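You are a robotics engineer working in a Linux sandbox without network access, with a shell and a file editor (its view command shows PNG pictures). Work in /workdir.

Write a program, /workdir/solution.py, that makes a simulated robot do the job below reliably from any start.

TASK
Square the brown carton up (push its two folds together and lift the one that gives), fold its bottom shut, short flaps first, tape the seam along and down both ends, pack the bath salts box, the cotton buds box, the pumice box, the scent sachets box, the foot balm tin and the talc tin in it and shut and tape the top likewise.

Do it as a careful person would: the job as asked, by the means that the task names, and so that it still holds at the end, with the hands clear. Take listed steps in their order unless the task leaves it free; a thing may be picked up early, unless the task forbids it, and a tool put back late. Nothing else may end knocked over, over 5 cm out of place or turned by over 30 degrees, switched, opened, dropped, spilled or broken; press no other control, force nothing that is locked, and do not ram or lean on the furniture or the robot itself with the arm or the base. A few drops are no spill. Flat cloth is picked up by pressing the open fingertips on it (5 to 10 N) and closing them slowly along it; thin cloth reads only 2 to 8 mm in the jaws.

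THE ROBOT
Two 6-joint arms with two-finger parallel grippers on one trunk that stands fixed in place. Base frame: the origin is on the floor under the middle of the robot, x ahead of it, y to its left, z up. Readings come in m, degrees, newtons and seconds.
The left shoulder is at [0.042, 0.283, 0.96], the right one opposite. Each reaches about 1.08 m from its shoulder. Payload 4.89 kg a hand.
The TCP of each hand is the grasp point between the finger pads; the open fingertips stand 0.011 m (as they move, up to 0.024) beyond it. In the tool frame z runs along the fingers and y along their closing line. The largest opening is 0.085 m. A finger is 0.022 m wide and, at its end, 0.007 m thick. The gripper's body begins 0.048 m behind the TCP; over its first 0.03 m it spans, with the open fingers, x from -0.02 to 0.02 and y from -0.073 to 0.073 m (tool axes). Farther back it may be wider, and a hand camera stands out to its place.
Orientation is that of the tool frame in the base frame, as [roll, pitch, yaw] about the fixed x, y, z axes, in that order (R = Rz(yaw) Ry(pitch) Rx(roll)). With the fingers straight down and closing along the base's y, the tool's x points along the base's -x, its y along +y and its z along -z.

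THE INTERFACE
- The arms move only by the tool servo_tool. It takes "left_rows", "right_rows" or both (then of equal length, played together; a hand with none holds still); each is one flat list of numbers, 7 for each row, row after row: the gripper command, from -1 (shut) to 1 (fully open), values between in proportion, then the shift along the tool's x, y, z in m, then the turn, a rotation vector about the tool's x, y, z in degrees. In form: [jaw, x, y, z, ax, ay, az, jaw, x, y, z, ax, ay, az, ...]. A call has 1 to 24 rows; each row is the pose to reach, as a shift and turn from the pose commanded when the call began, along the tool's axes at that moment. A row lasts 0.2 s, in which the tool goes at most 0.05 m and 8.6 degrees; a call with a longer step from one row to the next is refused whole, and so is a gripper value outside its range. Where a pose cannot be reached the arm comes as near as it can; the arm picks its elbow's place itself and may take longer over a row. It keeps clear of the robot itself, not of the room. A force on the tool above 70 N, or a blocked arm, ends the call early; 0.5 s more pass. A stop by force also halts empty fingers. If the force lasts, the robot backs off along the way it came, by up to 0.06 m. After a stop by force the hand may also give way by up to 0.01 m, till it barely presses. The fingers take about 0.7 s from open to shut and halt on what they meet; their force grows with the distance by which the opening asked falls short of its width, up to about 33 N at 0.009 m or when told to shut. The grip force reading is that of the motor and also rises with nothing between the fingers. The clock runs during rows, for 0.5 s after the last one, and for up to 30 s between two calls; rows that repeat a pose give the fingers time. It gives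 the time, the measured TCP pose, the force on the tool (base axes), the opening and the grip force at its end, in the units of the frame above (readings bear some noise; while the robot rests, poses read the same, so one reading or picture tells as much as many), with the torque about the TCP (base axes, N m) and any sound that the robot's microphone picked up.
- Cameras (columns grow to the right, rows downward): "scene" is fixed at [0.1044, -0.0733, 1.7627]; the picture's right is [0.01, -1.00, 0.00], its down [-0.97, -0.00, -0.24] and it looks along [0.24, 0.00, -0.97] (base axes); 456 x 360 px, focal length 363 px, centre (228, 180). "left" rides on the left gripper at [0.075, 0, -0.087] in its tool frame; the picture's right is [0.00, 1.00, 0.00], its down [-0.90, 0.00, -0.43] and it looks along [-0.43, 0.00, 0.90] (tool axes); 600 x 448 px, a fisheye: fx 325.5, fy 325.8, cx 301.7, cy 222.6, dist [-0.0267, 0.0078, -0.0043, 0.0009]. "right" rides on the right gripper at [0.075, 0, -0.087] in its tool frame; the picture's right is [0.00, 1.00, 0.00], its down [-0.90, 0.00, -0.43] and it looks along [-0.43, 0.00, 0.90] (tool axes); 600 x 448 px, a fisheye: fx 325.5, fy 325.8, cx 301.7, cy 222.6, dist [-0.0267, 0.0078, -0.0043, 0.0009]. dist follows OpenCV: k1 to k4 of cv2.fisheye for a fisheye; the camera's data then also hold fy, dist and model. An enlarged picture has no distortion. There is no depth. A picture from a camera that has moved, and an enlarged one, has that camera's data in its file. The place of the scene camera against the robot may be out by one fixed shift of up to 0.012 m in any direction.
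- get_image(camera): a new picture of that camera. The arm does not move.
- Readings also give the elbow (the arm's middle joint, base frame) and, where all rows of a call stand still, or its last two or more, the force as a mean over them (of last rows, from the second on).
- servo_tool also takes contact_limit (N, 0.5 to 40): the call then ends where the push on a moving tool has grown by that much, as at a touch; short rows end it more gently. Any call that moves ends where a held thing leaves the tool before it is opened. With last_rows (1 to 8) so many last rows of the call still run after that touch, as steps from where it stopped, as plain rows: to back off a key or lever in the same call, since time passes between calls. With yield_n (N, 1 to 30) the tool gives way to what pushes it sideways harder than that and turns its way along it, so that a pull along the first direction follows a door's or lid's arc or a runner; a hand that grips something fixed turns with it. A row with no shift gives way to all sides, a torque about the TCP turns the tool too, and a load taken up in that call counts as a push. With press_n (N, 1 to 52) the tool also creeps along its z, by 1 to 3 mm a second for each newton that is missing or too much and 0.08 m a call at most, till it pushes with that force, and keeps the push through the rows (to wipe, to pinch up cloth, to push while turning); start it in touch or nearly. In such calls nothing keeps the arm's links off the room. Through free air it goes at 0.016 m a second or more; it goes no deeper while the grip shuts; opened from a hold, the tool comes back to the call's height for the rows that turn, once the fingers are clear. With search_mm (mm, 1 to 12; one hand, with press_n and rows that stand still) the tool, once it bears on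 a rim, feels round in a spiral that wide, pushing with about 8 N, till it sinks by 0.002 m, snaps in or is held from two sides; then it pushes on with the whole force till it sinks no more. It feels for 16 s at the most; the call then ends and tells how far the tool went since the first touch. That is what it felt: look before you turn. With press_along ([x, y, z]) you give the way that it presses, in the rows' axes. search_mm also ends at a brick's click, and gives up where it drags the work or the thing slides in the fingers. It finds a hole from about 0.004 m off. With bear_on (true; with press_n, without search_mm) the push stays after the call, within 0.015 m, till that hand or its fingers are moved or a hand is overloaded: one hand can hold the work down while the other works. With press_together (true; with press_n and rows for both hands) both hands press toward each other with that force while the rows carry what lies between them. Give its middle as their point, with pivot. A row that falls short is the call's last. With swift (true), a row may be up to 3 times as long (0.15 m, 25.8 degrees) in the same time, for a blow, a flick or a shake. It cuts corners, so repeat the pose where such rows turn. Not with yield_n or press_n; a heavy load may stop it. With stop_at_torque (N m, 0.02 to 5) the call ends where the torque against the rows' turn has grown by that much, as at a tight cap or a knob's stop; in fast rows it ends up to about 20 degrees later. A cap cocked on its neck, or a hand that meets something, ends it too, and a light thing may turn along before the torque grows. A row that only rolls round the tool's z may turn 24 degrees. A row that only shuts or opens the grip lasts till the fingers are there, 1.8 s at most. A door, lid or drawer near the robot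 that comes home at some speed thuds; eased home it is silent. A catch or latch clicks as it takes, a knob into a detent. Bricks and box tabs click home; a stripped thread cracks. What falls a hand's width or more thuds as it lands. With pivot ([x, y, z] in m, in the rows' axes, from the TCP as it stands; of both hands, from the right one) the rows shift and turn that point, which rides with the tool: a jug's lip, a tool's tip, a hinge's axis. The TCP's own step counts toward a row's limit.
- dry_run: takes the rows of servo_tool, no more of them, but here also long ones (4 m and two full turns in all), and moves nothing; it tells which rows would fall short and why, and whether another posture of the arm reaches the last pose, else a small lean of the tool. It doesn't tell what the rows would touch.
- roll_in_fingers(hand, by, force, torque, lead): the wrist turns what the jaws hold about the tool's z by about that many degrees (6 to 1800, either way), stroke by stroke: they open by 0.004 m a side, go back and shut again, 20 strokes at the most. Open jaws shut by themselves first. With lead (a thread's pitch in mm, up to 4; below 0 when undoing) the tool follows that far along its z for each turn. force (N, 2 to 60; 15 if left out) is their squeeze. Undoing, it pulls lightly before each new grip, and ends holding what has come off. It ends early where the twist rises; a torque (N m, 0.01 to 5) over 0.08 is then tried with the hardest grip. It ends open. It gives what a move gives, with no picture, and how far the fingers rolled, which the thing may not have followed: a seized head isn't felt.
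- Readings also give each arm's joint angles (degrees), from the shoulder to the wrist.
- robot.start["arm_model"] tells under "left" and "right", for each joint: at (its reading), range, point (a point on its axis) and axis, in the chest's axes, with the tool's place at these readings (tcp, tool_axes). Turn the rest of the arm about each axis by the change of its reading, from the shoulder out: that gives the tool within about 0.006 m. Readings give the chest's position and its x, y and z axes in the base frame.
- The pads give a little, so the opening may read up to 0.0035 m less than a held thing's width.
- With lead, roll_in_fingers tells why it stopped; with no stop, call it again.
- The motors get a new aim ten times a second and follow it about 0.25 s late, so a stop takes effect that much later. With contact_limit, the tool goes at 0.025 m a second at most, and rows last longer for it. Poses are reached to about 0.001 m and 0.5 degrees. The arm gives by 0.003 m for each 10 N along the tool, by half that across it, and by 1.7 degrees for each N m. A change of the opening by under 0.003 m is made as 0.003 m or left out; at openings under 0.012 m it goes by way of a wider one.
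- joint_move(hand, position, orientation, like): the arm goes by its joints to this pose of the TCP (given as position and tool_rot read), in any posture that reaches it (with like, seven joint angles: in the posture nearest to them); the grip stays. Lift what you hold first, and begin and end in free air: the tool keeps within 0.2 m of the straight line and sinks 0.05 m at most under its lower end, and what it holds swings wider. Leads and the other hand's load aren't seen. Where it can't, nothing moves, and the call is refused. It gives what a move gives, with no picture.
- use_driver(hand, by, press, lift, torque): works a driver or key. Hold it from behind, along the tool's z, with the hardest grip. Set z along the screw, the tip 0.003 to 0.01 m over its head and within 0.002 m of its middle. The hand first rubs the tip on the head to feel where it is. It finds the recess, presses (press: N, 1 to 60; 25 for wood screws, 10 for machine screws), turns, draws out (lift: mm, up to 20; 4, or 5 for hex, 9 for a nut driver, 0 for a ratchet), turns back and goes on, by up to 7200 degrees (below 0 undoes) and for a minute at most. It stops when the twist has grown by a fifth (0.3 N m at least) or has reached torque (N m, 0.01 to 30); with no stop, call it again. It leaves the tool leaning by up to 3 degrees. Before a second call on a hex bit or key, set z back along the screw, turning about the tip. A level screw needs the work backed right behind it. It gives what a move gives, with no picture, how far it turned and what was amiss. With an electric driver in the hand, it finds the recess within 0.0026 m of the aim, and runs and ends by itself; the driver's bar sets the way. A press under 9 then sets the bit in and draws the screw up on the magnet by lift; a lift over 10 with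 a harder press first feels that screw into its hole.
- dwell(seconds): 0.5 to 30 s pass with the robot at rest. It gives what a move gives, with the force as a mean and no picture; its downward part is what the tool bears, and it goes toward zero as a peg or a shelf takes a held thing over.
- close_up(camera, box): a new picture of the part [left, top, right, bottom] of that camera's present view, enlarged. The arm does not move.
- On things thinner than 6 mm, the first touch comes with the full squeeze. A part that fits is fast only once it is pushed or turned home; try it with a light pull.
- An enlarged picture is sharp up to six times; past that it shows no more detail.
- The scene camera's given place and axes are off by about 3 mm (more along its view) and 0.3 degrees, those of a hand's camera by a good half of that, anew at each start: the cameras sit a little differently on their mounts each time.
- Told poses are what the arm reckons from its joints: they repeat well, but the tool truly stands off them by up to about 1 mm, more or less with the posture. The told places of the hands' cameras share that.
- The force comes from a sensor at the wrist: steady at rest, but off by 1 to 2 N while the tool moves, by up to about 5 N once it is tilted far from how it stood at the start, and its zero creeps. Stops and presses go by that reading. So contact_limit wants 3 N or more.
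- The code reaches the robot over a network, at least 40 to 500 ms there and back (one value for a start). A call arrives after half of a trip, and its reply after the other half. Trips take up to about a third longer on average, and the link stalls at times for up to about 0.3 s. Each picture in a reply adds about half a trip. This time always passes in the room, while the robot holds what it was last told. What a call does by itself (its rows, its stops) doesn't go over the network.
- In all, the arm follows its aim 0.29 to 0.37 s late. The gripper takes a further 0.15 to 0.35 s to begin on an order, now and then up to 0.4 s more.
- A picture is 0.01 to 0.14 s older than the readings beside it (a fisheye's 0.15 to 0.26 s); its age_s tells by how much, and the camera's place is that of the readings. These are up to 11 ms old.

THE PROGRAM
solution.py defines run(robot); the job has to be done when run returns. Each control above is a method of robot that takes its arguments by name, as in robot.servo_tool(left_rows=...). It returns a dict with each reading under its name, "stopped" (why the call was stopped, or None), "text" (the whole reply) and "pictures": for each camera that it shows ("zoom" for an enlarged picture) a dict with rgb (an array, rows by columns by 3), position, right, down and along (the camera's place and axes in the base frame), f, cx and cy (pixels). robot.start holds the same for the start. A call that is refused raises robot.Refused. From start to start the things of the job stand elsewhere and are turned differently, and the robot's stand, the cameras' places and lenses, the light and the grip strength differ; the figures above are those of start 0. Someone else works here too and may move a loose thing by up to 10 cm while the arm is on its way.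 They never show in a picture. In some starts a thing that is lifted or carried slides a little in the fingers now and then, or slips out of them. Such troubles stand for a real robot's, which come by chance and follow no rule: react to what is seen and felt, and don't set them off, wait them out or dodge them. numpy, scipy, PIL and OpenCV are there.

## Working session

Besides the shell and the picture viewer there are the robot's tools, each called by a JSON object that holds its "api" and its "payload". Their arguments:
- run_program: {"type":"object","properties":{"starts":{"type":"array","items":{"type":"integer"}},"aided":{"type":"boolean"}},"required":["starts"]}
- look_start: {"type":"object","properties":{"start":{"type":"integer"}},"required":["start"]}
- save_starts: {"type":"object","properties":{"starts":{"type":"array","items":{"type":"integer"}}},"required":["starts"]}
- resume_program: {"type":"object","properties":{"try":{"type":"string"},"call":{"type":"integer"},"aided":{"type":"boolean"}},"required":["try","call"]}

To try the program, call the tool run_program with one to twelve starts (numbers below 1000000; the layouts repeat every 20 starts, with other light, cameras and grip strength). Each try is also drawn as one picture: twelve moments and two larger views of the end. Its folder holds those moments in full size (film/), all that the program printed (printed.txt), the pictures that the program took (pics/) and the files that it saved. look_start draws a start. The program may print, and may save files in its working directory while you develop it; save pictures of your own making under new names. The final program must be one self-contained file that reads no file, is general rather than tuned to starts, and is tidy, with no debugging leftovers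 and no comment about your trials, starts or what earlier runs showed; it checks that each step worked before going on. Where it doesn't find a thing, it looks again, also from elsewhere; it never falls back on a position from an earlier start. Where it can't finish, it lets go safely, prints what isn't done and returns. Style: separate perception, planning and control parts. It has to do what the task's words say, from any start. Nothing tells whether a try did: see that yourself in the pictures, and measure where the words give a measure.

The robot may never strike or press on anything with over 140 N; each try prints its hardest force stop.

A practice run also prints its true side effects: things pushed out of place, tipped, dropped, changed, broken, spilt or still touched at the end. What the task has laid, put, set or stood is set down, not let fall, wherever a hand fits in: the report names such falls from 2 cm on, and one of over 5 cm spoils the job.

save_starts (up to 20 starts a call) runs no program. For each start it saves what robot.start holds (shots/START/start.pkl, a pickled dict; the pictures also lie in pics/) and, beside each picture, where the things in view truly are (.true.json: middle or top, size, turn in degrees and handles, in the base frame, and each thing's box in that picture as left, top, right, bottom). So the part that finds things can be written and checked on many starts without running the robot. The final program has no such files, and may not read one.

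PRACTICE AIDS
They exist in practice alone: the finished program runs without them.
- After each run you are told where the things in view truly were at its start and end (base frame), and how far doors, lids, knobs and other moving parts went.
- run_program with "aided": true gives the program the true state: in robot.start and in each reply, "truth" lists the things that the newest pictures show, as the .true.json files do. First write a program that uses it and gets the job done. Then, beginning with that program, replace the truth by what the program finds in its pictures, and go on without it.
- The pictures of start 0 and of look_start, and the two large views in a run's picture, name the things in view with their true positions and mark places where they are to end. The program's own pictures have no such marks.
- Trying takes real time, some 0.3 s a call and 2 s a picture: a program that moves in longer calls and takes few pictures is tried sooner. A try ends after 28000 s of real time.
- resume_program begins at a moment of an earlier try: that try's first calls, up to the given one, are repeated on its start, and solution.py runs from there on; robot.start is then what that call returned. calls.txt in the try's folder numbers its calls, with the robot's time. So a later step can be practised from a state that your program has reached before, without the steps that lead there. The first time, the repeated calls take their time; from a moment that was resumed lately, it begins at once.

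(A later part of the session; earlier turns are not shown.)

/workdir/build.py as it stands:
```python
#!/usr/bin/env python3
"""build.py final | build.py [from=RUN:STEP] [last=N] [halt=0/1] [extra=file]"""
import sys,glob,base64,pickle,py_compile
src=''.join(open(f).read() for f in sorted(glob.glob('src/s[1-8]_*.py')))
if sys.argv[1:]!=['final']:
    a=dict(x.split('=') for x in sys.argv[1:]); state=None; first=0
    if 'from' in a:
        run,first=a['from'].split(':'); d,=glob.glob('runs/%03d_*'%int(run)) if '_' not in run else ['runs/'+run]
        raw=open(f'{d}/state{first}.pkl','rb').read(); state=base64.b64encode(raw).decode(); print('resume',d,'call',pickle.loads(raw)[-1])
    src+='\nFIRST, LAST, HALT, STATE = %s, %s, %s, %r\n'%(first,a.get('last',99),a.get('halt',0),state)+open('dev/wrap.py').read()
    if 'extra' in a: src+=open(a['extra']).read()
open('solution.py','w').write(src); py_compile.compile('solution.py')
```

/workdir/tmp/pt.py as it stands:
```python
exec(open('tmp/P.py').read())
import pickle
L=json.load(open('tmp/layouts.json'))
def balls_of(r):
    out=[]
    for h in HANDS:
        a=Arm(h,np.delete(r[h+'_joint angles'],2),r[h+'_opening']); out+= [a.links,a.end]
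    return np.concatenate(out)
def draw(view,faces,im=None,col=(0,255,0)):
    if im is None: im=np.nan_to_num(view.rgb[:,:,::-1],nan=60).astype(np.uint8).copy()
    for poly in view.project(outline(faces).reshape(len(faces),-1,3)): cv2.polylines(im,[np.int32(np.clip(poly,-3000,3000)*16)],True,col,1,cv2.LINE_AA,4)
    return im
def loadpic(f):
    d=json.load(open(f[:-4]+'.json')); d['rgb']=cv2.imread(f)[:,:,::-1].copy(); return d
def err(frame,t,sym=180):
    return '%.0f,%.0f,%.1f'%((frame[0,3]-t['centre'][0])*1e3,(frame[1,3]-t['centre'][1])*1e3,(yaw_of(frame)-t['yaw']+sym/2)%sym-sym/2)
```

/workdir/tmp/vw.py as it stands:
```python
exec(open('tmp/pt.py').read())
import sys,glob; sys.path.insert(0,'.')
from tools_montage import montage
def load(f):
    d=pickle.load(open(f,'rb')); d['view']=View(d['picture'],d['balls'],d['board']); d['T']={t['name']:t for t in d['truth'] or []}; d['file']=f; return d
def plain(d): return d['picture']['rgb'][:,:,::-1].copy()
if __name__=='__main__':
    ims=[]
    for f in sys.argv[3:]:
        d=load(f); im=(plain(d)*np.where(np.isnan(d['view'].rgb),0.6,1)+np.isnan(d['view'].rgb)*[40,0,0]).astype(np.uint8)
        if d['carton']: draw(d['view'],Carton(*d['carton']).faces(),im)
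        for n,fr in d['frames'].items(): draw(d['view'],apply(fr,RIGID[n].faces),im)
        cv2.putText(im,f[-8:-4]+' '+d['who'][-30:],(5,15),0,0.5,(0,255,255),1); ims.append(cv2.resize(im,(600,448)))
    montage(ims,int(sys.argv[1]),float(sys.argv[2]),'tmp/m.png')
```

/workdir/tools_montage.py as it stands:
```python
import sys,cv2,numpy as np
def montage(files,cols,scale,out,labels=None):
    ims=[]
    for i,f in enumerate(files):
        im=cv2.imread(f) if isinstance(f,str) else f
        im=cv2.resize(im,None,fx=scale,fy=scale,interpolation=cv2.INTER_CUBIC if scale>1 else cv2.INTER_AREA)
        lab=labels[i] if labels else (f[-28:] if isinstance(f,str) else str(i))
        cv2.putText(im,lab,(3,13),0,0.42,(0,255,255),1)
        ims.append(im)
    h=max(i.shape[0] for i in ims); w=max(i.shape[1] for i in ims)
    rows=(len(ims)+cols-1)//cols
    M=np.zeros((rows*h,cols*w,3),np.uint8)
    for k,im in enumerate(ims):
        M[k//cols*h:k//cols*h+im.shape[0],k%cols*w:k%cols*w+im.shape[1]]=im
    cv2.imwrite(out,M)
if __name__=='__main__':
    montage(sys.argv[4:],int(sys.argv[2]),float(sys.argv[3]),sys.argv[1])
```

View /workdir/runs/035_start16/film.png

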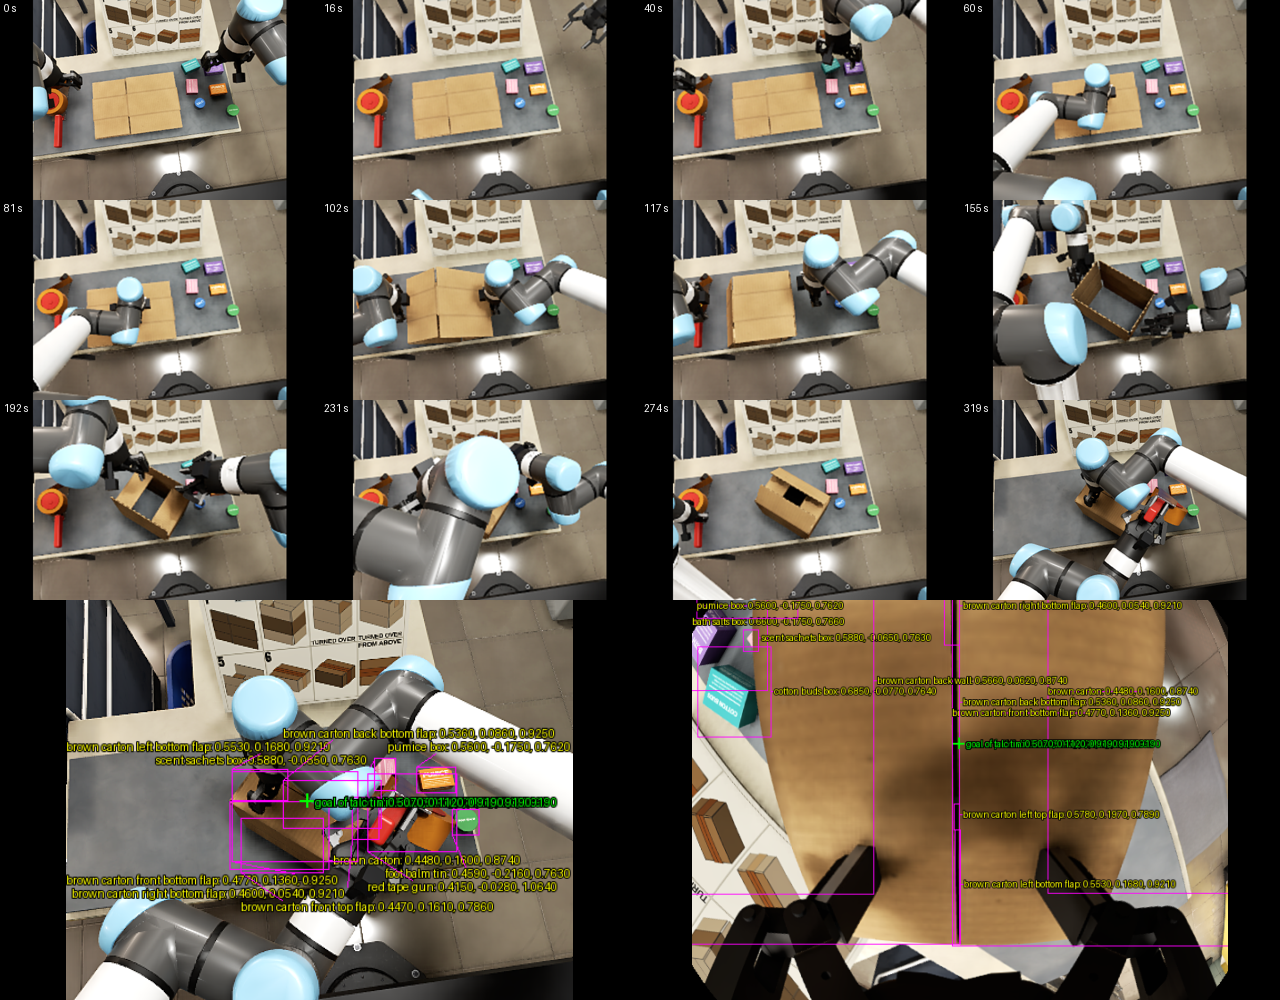

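```bash
cd /workdir
grep -n "" runs/035_start2/log.txt | sed 's/^[0-9]*://' | sed 's/  */ /g' | grep "search\|find_carton\|near\|tape\|SETB\|MSG" | sed 's/ dir .*dir / /' | cut -c1-150; grep "tape/" runs/035_start16/log.txt | tail -13 | sed 's/  */ /g' | cut -c1-150
```

```text
9 12 search sup 0.76 flat carton [658.3 97. ] 45.2 (0.2s)
9 12 search sup 0.66 tape gun [901.4 326.9] -48.2 err [-2.6 -2.1] -1.2 (0.5s)
9 12 search sup 0.87 bath salts box [ 480.9 -269.9] -39.0 err [-3.1 -2.9] 0.0 (0.2s)
9 12 search sup 0.88 cotton buds box [ 563. -159.1] 44.1 err [-1. -1.1] -0.9 (0.2s)
9 12 search sup 0.80 pumice box [ 409.2 -168.1] 46.5 err [-4.8 -2.1] 1.5 (0.2s)
9 12 search sup 0.92 scent sachets box [488.9 -89.6] 44.9 err [-1.1 0.4] -0.1 (0.2s)
9 12 search sup 0.59 foot balm tin [324.3 -45.8] 4.0 err [-3.7 1.2] -76.0 (0.2s)
13 22 near sup 0.64 foot balm tin [325.9 -47.6] 6.9 err [-2.1 -0.6] -73.1
13 22 search sup 0.63 foot balm tin [326. -47.6] 2.5 err [-2. -0.6] -77.5 (0.0s)
13 22 search sup 0.52 talc tin [377.7 26.6] 3.8 err [-3.3 1.6] -9.2 (0.2s)
17 28 near sup 0.64 talc tin [379.5 24.2] 7.3 err [-1.5 -0.8] -5.7
17 28 search sup 0.66 talc tin [379.7 24.2] 5.6 err [-1.3 -0.8] -7.4 (0.0s)
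20 32 near sup 0.87 flat carton [656.6 96.9] 45.3
20 32 search sup 0.85 flat carton [656.6 96.8] 45.3 (0.1s)
24 45 MSG stopped in row 6 (left hand): the force on the tool changed by as much as was asked; the commanded pose now lies on the row's line, as far a
30 56 near sup 0.81 flat carton [669.3 110.3] 44.8
30 56 search sup 0.81 flat carton [669.3 110.3] 44.8 (0.1s)
41 88 find_carton sup 0.59 merit 1.35 [699.7 140.1] yaw 224.5 skew 22.9 roll -90 [0 0] [0 0] moved [-2.9 -3.3] | c[699.5 140.5 819.5] 44.4 kBf=0 ktf=0
46 102 find_carton sup 0.68 merit 2.20 [699.7 139.6] yaw 225.1 skew 25.0 roll -90 [0 0] [0 0] moved [-2.9 -3.8] | c[699. 140.5 819.5] dir 44.4 kBf=0 k
55 132 MSG stopped in row 3 (right hand): the held thing left the tool; the commanded pose is now the measured one
61 142 find_carton sup 0.76 merit 3.03 [581.2 126.9] yaw -134.9 skew 1.8 roll -180 [0 0] [0 0] moved [ 3.5 -5.3] | c[581.5 128.5 874. ] 135.0 kBf=0 kw
61 142 find_carton sup 0.34 merit 0.06 [569.5 99.7] yaw -135.4 skew 22.7 roll -90 [0 0] [0 0] moved [ -8.2 -32.5] | c[581.5 128.5 874. ] 135.0 kBf=0 k
70 167 find_carton sup 0.74 merit 2.78 [582.7 131.7] yaw -134.1 skew 0.0 roll -180 [0 0] [80 0] moved [1.5 4.8] | c[584.5 132.5 874. ] 134.7 kBf=0 kw=
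70 167 find_carton sup 0.62 merit 1.98 [582.3 131.6] yaw -134.3 skew 1.1 roll -180 [0 0] [0 0] moved [1.1 4.8] | c[584.5 132.5 874. ] 134.7 kBf=0 kw=9
81 206 MSG stopped in row 5 (left hand): the held thing left the tool; the commanded pose is now the measured one
86 219 find_carton sup 0.77 merit 3.28 [586. 129.4] yaw -135.4 skew 0.0 roll -180 [0 0] [85 51] moved [ 3.4 -2.3] | c[587. 130. 874.] 133.7 kBf=45 kw=
86 219 find_carton sup 0.55 merit 1.67 [585.9 129.6] yaw -136.0 skew 0.0 roll -180 [0 0] [80 0] moved [ 3.2 -2.1] | c[587. 130. 874.] 133.7 kBf=45 kw=
92 234 near sup 0.78 tape gun [902.4 327. ] -47.4 err [-1.6 -2. ] -0.4
92 234 search sup 0.78 tape gun [902.4 327. ] -47.4 err [-1.6 -2. ] -0.4 (0.4s)
94 237 near sup 0.78 tape gun [900.6 328.5] -47.4 err [-3.4 -0.5] -0.4
95 238 tape/take_gun l z807 e0.9 F[ 0.5 -0.3 -0.7] T[0.5 0.7 0. ] o55.1 g0
96 240 tape/take_gun l z778 e0.8 F[ 0.2 -0.7 -0.2] T[0.9 0.3 0.2] o55.1 g0
97 243 tape/take_gun/grip l z778 e0.9 F[0.8 0. 0.1] T[-0.3 -1.4 0.6] o22.1 g29
98 244 tape/take_gun l z847 e0.8 F[ 0.1 -0.3 -3.1] T[1. 1.9 0. ] o22.1 g29
103 266 tape/lay_strip/hold_down r z946 e5.6 F[-1.1 -0.7 10.6] T[-0.9 0.7 -0.2] o83.2 g5
105 271 tape/lay_strip/press/roll l z984 e1.2 F[ 0.5 2.9 -5.7] T[-0.7 0.5 -2.7] o22.1 g29
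106 273 tape/lay_strip/press/roll l z988 e1.1 F[ 0.6 2.5 -5.3] T[-0.3 0.7 -2.4] o22.1 g29
107 274 tape/lay_strip/press/roll l z988 e0.8 F[ 0.6 2.3 -5.5] T[-0.4 0.6 -2.2] o22.1 g29
108 276 tape/lay_strip/press/roll l z989 e1.5 F[ 0.7 2.8 -5.1] T[-0.1 1.1 -2.6] o22.1 g28
109 278 tape/lay_strip/press/roll l z988 e0.8 F[-0.1 2.7 -5.6] T[-0.6 0.5 -1.9] o22.1 g29
110 279 tape/lay_strip/press/roll l z988 e1.1 F[ 0.6 2.6 -5.2] T[-0.3 0.9 -2.5] o22.1 g28
111 281 tape/lay_strip/press/roll l z988 e1.4 F[ 0.9 2.4 -5.4] T[-0.4 0.8 -2.6] o22.1 g29
112 282 tape/lay_strip/press/roll l z987 e1.1 F[ 0.7 2.2 -5.4] T[-0.9 1.4 -3.5] o22.1 g29
112 282 SETBACK <run_path>.Setback: the roller does not meet the carton ['tape', 'lay_strip', 'press']
108 294 tape/lay_strip/hold_down r z947 e5.9 F[ 0.8 1.2 11.4] T[-1.5 1.4 0.3] o82.3 g5
110 299 tape/lay_strip/press/roll l z983 e0.9 F[1.4 1.5 1.5] T[ 4.1 8.1 -2.7] o22.1 g33
111 301 tape/lay_strip/press/roll l z988 e1.5 F[0.4 0.3 1. ] T[ 2.1 8.6 -4.1] o22.1 g33
112 302 tape/lay_strip/press/roll l z989 e2.6 F[-1.7 -1.7 1.3] T[ 0.2 10.5 -5.3] o22.1 g34
113 304 tape/lay_strip/press/roll l z988 e2.3 F[-2.5 -1.7 1.6] T[-0.1 11.2 -5.8] o22.1 g34
114 306 tape/lay_strip/roll l z1038 e2.0 F[-1.2 -1.8 -0.1] T[-0.7 10.8 -5.2] o22.1 g34
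115 310 tape/lay_strip/roll l z1112 e1.0 F[1.1 1.4 1.1] T[ 5. 6.8 -2.2] o22.1 g34
116 311 tape/lay_strip/press/roll l z1114 e1.1 F[0.9 1.2 0.7] T[ 4.7 6.3 -2. ] o22.1 g34
117 313 tape/lay_strip/press/roll l z1108 e0.8 F[1.8 1.9 1.2] T[ 5.3 7. -3.4] o22.1 g34
118 314 tape/lay_strip/press/roll l z1105 e1.8 F[-0.5 -0.2 4.2] T[ 2.9 7.7 -4.1] o22.1 g34
119 316 tape/lay_strip/press/roll l z1104 e2.9 F[-1. -0.5 5. ] T[ 2. 7.3 -4.7] o22.1 g34
120 317 tape/lay_strip/press/roll l z1103 e4.0 F[-1.6 -0.5 6.8] T[ 2.5 6.9 -4.8] o22.1 g34
121 319 tape/lay_strip/roll l z1109 e10.1 F[-7.9 -6.4 19. ] T[-12.3 8.8 -10.2] o27.9 g34
```

```bash
cd /workdir && wc -l src/*.py && ls runs | tail -5
```

```text
   93 src/s1_geom.py
  115 src/s2_things.py
  244 src/s3_see.py
  151 src/s4_arm.py
  292 src/s5_moves.py
  247 src/s6_plan.py
  127 src/s7_rig.py
  459 src/s8_job.py
 1728 total
033_start5
034_start16
034_start2
035_start16
035_start2
```

```bash
cd /workdir && cat src/s1_geom.py src/s2_things.py src/s4_arm.py
```

```text
"""Square up a flat carton, shut and tape its bottom, pack six goods, shut and tape its top.

Parts: geometry, the things, perception, planning (arm model, hand poses, choices) and control.
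Lengths are in metres, angles in degrees, forces in newtons. A pose is a 4 x 4 matrix.
"""
import re
from collections import namedtuple
from functools import lru_cache
from itertools import groupby, product

import cv2
import numpy as np
from scipy.spatial.transform import Rotation

# ======================================================================================
# Geometry
# ======================================================================================

X, Y, Z = np.eye(3)
HANDS = ("left", "right")


def unit(v):
    return v / np.linalg.norm(v, axis=-1, keepdims=True)


def sin(degrees):
    return np.sin(np.radians(degrees))


def cos(degrees):
    return np.cos(np.radians(degrees))


def pose(position=(0, 0, 0), axes=np.eye(3)):
    result = np.zeros(np.shape(axes)[:-2] + (4, 4))
    result[..., :3, :3], result[..., :3, 3], result[..., 3, 3] = axes, position, 1
    return result


def turned(axis, degrees):
    return pose(axes=Rotation.from_rotvec(np.radians(degrees) * axis).as_matrix())


def placed(x, y, z, yaw):
    return pose((x, y, z)) @ turned(Z, yaw)


def yaw_of(frame):
    return np.degrees(np.arctan2(frame[1, 0], frame[0, 0]))


def apply(frame, points):
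    return np.asarray(points) @ np.swapaxes(frame[..., :3, :3], -1, -2) + frame[..., None, :3, 3]


def difference(start, end):
    """Shift and rotation vector that lead from one pose to another, in the axes of the first."""
    step = np.linalg.inv(start) @ end
    return step[..., :3, 3], Rotation.from_matrix(step[..., :3, :3]).as_rotvec(degrees=True)


def blend(start, end, share):
    shift, spin = difference(start, end)
    return start @ pose(shift * share, Rotation.from_rotvec(spin * share, degrees=True).as_matrix())


def apart(first, second):
    """Distance and angle between two poses."""
    return tuple(np.linalg.norm(part, axis=-1) for part in difference(first, second))


def outline(faces, count=10):
    """Points along the edges of some four-sided faces."""
    shares = np.linspace(0.02, 0.98, count)[:, None]
    return faces[:, :, None] * (1 - shares) + np.roll(faces, -1, 1)[:, :, None] * shares


def surface(faces):
    """Points all over some faces, as balls of no size."""
    edges = outline(faces, 7)
    points = np.linspace(edges[:, 0], edges[:, 2, ::-1], 5).reshape(-1, 3)
    return np.insert(points, 3, 0, -1)


def stages(*marks):
    """Rows that run evenly through marks, each given as (number of rows to get there, values...)."""
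    rows = [np.array(marks[0][1:], float)]
    for count, *values in marks[1:]:
        rows += list(np.linspace(rows[-1], values, count + 1)[1:])
    return rows


# ======================================================================================
# The things
# ======================================================================================

Box = namedtuple("Box", "frame half")
Colour = namedtuple("Colour", "hue depth glossy")    # depth: the saturation that counts in full
BROWN, RED, DARK = Colour(36, 0.19, False), Colour(3, 0.25, False), Colour(None, 0, False)

# The packing board. Its frame has x away from the robot.
BOARD_Z = 0.748
BOARD_HALF = np.array([0.17, 0.43])

# The carton, measured between its creases. Flat, its frame has the fold that gives at +x.
HALF_LENGTH, HALF_WIDTH, HALF_HEIGHT = 0.11, 0.075, 0.051
FLAP, CARD = 0.076, 0.003
SHORT_DROP = 0.004      # the short flaps hinge this much nearer to the middle than the long ones
SPRING_BACK = 0.57      # a crease keeps this share of its greatest bend
FLAT_HALF = np.array([HALF_LENGTH + HALF_WIDTH, HALF_HEIGHT + FLAP])

# The tape gun lies on its side. Its frame has x from the handle to the head and z up.
GUN_HALF = np.array([0.154, 0.063, 0.029])
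GUN_GRIP = np.array([-0.042, -0.0165, 0.0])
GUN_ROLL = np.array([0.036, 0.011, 0.0])
GUN_ROLLER, ROLLER_RADIUS = np.array([0.1412, -0.0497, 0.0]), 0.012
HANDLE_WIDTH = 0.022

# The goods, in the order of packing. Their frames lie in the middle of their bases, with x along
# their lengths. A hand fits into the carton only along its centre line, so they go there in three
# stacks; place tells how far from the carton's middle.
Good = namedtuple("Good", "size round colour place")
GOODS = {
    "bath salts box": Good(np.array([0.078, 0.050, 0.036]), False, Colour(277, 0.11, True), -0.064),
    "cotton buds box": Good(np.array([0.072, 0.046, 0.032]), False, Colour(176, 0.14, True), 0.0665),
    "pumice box": Good(np.array([0.070, 0.044, 0.028]), False, Colour(33, 0.22, True), -0.064),
    "scent sachets box": Good(np.array([0.064, 0.048, 0.030]), False, Colour(352, 0.09, True), 0.0665),
    "foot balm tin": Good(np.array([0.050, 0.050, 0.030]), True, Colour(118, 0.15, True), 0.0025),
    "talc tin": Good(np.array([0.044, 0.044, 0.038]), True, Colour(213, 0.15, True), 0.0025),
}


class Carton(namedtuple("Carton", "x y yaw skew roll top bottom")):
    """The opened carton: its place, how far it is out of square, and how it is rolled about the seam.

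    roll is 0 when upright; top and bottom tell how far the short and the long flaps are folded in.
    """

    def height(self):
        """Height of its middle over the board."""
        if self.roll % 180:
            return CARD + HALF_WIDTH * cos(self.skew)
        under = self.top if self.roll % 360 else self.bottom
        return HALF_HEIGHT + max(CARD, FLAP * cos(under[1]) - 0.001)

    def frame(self):
        """An upright frame at its middle, with x along the seam toward the right hand's end."""
        return placed(self.x, self.y, BOARD_Z + self.height(), self.yaw)

    def mouth(self):
        """The same frame, raised to the creases of the upper long flaps."""
        return self.frame() @ pose(HALF_HEIGHT * Z)

    def upper(self):
        return self.bottom if self.roll % 360 else self.top

    def folded(self, short, long):
        return self._replace(**{"bottom" if self.roll % 360 else "top": (short, long)})

    def faces(self):
        across = turned(Z, self.skew)[:3, 1]
        ends, sides = (HALF_LENGTH + 0.002) * X, (HALF_WIDTH + 0.002) * across
        faces = []
        for kind, middle, half, out in ((0, ends, sides, np.cross(across, Z)), (1, sides, ends, Y)):
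            height = HALF_HEIGHT + 0.002 - (0 if kind else SHORT_DROP)
            for side in (1, -1):
                bottom, top = ([side * middle + up * height, side * middle + up * (height + FLAP * cos(flaps[kind]))
                                - side * out * FLAP * sin(flaps[kind])] for up, flaps in ((-Z, self.bottom), (Z, self.top)))
                faces += [(a - half, a + half, b + half, b - half) for a, b in (bottom, top, (bottom[0], top[0]))]
        return apply(self.frame() @ turned(X, self.roll), faces)

    def box(self):
        return bounds(self.frame(), self.faces())


def bounds(frame, faces):
    """The least box along the axes of a frame that holds some faces."""
    points = apply(np.linalg.inv(frame), faces.reshape(-1, 3))
    return Box(frame @ pose((points.max(0) + points.min(0)) / 2), np.ptp(points, axis=0) / 2)


def prism(middle, half, height, sides=4):
    """The faces of an upright block, or with more sides of a drum, that stands on middle."""
    angles = (np.arange(sides) + 0.5) * 360 / sides
    ring = np.column_stack([cos(angles) * half[0], sin(angles) * half[1], 0 * angles]) / cos(180 / sides)
    following, up = np.roll(ring, 1, 0), height * Z
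    return middle + np.concatenate([np.stack([ring, following, following + up, ring + up], 1),
                                    np.stack([ring, following, 0 * ring, 0 * ring], 1) + up])


# The rigid things: the faces by which each is seen, their colour, and the faces round all of it.
Rigid = namedtuple("Rigid", "faces colour hull")
FLAT, GUN = "flat carton", "tape gun"
BOARD_FACES = prism(0 * Z, BOARD_HALF, 0.0)
FLAT_FACES = prism(0 * Z, FLAT_HALF, 3 * CARD)
GUN_RED_FACES = np.concatenate([prism(np.array([-0.0895, GUN_GRIP[1], -0.013]), (0.063, 0.0105), 0.026),
                                prism(GUN_ROLL + 0.026 * Z, (0.037, 0.037), 0.0, 14)])
RIGID = {FLAT: Rigid(FLAT_FACES, BROWN, FLAT_FACES),
         GUN: Rigid(GUN_RED_FACES, RED, prism(-GUN_HALF[2] * Z, GUN_HALF, 2 * GUN_HALF[2])),
         **{name: Rigid(faces, good.colour, faces) for name, good in GOODS.items()
            for faces in [prism(0 * Z, good.size / 2, good.size[2], 14 if good.round else 4)]}}


def rigid_box(name, frame):
    return bounds(frame, apply(frame, RIGID[name].hull))


# ======================================================================================
# Planning: the arms and what they must keep clear of
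# ======================================================================================

SIDE = {"left": 1.0, "right": -1.0}
SHOULDER = {hand: np.array([0.06, 0.42 * side, 0.96]) for hand, side in SIDE.items()}
UPPER_ARM, FOREARM, WRIST_OFFSET, WRIST, HAND_LENGTH = 0.425, 0.3922, 0.1337, 0.100, 0.242
JOINT_LOW = np.array([-165.0, -90, 12, -62, -168, -172])
JOINT_HIGH = np.array([165.0, 108, 160, 269, 168, 172])
LEAST_SWING = 10        # nearer to zero the wrist locks
MOST_OPEN = 0.085
LINK_MARGIN = 0.008     # the robot halts by itself before its links meet
TRUNK = [Box(pose((-0.12, 0, 0.4)), np.array([0.3, 0.7, 0.405])),       # deck
         Box(pose((-0.063, 0, 1.3)), np.array([0.035, 0.035, 0.5])),    # mast
         Box(pose((0, 0, 1.8)), np.array([0.2, 0.2, 0.1]))]             # scene camera


def finger_length(opening):
    """How far the fingertips stand beyond the TCP."""
    return np.interp(opening, [0, 0.0425, 0.051, 0.06, 0.073, MOST_OPEN], [0.0235, 0.0215, 0.0206, 0.0187, 0.0155, 0.011])


def forward(hand, joints):
    """Tool poses for rows of six joint angles, and the links as (start, end, radius, balls)."""
    side = SIDE[hand]
    pan, lift, elbow, pitch, swing, roll = np.moveaxis(joints, -1, 0)[..., None]
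    out, across = X * cos(pan) - side * Y * sin(pan), Y * cos(pan) + side * X * sin(pan)
    upper, fore, wrist = (out * sin(a) + Z * cos(a) for a in (lift, lift + elbow, lift + elbow - pitch + 90))
    inward = -side * across
    shoulder = SHOULDER[hand] + 0 * out
    knee = shoulder + UPPER_ARM * upper
    wrist1 = knee + FOREARM * fore
    wrist2 = wrist1 + WRIST_OFFSET * inward
    wrist3 = wrist2 + WRIST * wrist
    z = inward * cos(swing) + np.cross(across, wrist) * sin(swing)
    x = side * np.cross(z, wrist) * sin(roll) - wrist * cos(roll)
    links = (
        (shoulder, shoulder + 0.158 * inward, 0.06, 5),
        (shoulder + 0.138 * inward, shoulder + 0.138 * inward + 0.4 * upper, 0.05, 12),
        (knee + 0.027 * inward, knee + 0.147 * inward, 0.055, 4),
        (knee + 0.007 * inward + 0.01 * fore, wrist1 + 0.007 * inward, 0.039, 14),
        (wrist1 - 0.013 * inward, wrist1 + 0.127 * inward, 0.041, 6),
        (wrist2 - 0.01 * wrist, wrist2 + 0.11 * wrist, 0.041, 5),
        (wrist3 - 0.02 * z, wrist3 + 0.06 * z, 0.041, 4),
    )
    return pose(wrist3 + HAND_LENGTH * z, np.stack([x, np.cross(z, x), z], -1)), links


def inverse(hand, tools, bend=1):
    """Joint angles for tool poses, with the elbow up and the wrist bent either way; NaN if out of reach."""
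    side, x, z = SIDE[hand], tools[..., :3, 0], tools[..., :3, 2]

    def dot(a, b):
        return (a * b).sum(-1)

    centre = tools[..., :3, 3] - HAND_LENGTH * z - SHOULDER[hand]
    with np.errstate(invalid="ignore", divide="ignore"):
        heading = np.arctan2(centre[..., 1], centre[..., 0])
        heading = heading + side * np.arcsin(WRIST_OFFSET / np.linalg.norm(centre[..., :2], axis=-1))
        out = X * np.cos(heading)[..., None] + Y * np.sin(heading)[..., None]
        across = np.cross(Z, out)
        wrist = np.expand_dims(bend, -1) * unit(np.cross(z, across))
        reach, rise = dot(centre - WRIST * wrist, out), (centre - WRIST * wrist)[..., 2]
        elbow = np.arccos((reach ** 2 + rise ** 2 - UPPER_ARM ** 2 - FOREARM ** 2) / (2 * UPPER_ARM * FOREARM))
        lift = np.arctan2(reach, rise) - np.arctan2(FOREARM * np.sin(elbow), UPPER_ARM + FOREARM * np.cos(elbow))
        pitch = lift + elbow + np.pi / 2 - np.arctan2(dot(wrist, out), wrist[..., 2])
        swing = bend * np.arccos(-side * dot(across, z))
        roll = np.arctan2(side * dot(np.cross(z, wrist), x), -dot(wrist, x))
        joints = np.degrees(np.stack([-side * heading, lift, elbow, pitch, swing, roll], -1))
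        joints[..., 3] = (joints[..., 3] + 76.5) % 360 - 76.5
    return joints


def joint_room(joints):
    """What is left before a joint meets its limit; a degree counts as two millimetres."""
    return 0.002 * np.nan_to_num(np.minimum(joints - JOINT_LOW, JOINT_HIGH - joints).min(-1), nan=-90)


@lru_cache(maxsize=None)
def hand_balls(opening):
    """Balls (x, y, z, radius in tool axes) that cover a hand; the last twelve are its fingers."""
    half, tip = opening / 2, finger_length(opening)
    knuckle = np.array([np.interp(opening, [0, 0.05], [0.054, 0.061]),
                        np.interp(opening, [0, 0.05, MOST_OPEN], [-0.066, -0.079, -0.089])])
    link = np.linspace(knuckle, (half + 0.023, tip - 0.051), 3)
    balls = [(0, 0, -0.16, 0.039), (0, 0, -0.125, 0.039), (0.08, 0, -0.1, 0.021), (0.052, 0, -0.117, 0.01),
             (-0.04, 0, -0.095, 0.018), (-0.04, 0, -0.112, 0.018), (0, 0.02, -0.078, 0.021), (0, -0.02, -0.078, 0.021)]
    balls += [(x, side * y, z, 0.008) for x in (-0.008, 0.008) for side in (1, -1) for y, z in link]
    balls += [(x, side * (half + y), tip - back, r) for x in (-0.005, 0.005) for side in (1, -1)
              for y, back, r in ((0.0065, 0.034, 0.007), (0.0065, 0.019, 0.007), (0.004, 0.005, 0.005))]
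    return np.array(balls)


def carried(frames, balls):
    points = apply(frames, balls[..., :3])
    return np.concatenate([points, np.broadcast_to(balls[..., 3:], points.shape[:-1] + (1,))], -1)


def box_gap(balls, boxes):
    """Least gap between a set of balls and some boxes, for each row of balls."""
    gap = np.full(balls.shape[:-2], np.inf)
    for box in boxes:
        over = np.abs(apply(np.linalg.inv(box.frame), balls[..., :3])) - box.half
        distance = np.linalg.norm(np.maximum(over, 0), axis=-1) + np.minimum(over.max(-1), 0)
        gap = np.minimum(gap, (distance - balls[..., 3]).min(-1, initial=np.inf))
    return gap


def ball_gap(first, second):
    """Least gap between two sets of balls, for each row of them."""
    first, second = np.float32(first), np.float32(second)
    a, b = first[..., :3], second[..., :3]
    square = (a * a).sum(-1)[..., None] + (b * b).sum(-1)[..., None, :] - 2 * a @ np.swapaxes(b, -1, -2)
    return (np.sqrt(np.maximum(square, 0)) - first[..., 3:] - second[..., None, :, 3]).min((-1, -2))


class Arm:
    """One arm in a number of postures, as balls. A load is given as balls in the tool's axes."""

    def __init__(self, hand, joints, openings, load=None):
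        self.joints = joints
        tools, links = forward(hand, np.nan_to_num(joints))
        self.links = np.concatenate([
            np.insert(np.moveaxis(np.linspace(start, end, count), 0, -2), 3, radius + LINK_MARGIN, -1)
            for start, end, radius, count in links], -2)
        self.end = carried(tools, np.array([hand_balls(round(opening, 3)) for opening in np.ravel(openings).tolist()]))
        self.body = np.concatenate([self.links, self.end[:, :-12]], -2)
        if load is not None:
            self.end = np.concatenate([self.end, carried(tools, load)], -2)
        self.balls = np.concatenate([self.links, self.end], -2)

    def own_room(self):
        """Clearance from its joints' limits, from itself and from the trunk."""
        return np.minimum.reduce([
            joint_room(self.joints),
            ball_gap(self.end, self.links[:, :35]) + LINK_MARGIN,
            ball_gap(self.links[:, 35:], self.links[:, :13]),
            box_gap(self.balls[:, 17:], TRUNK)])


def level_room(balls):
    """Clearance from the level of the board."""
    return (balls[..., 2] - balls[..., 3]).min(-1) - BOARD_Z


def behind(board):
    """The space behind the board, where the leaflet leans: it is left alone."""
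    return [Box(board @ pose((0.2425, 0, 0.1245)) @ turned(Y, 27) @ pose(0.04 * X), np.array([0.04, 0.46, 0.149])),
            Box(board @ pose((0.38, 0, 0.122)), np.array([0.07, 0.46, 0.135]))]
```

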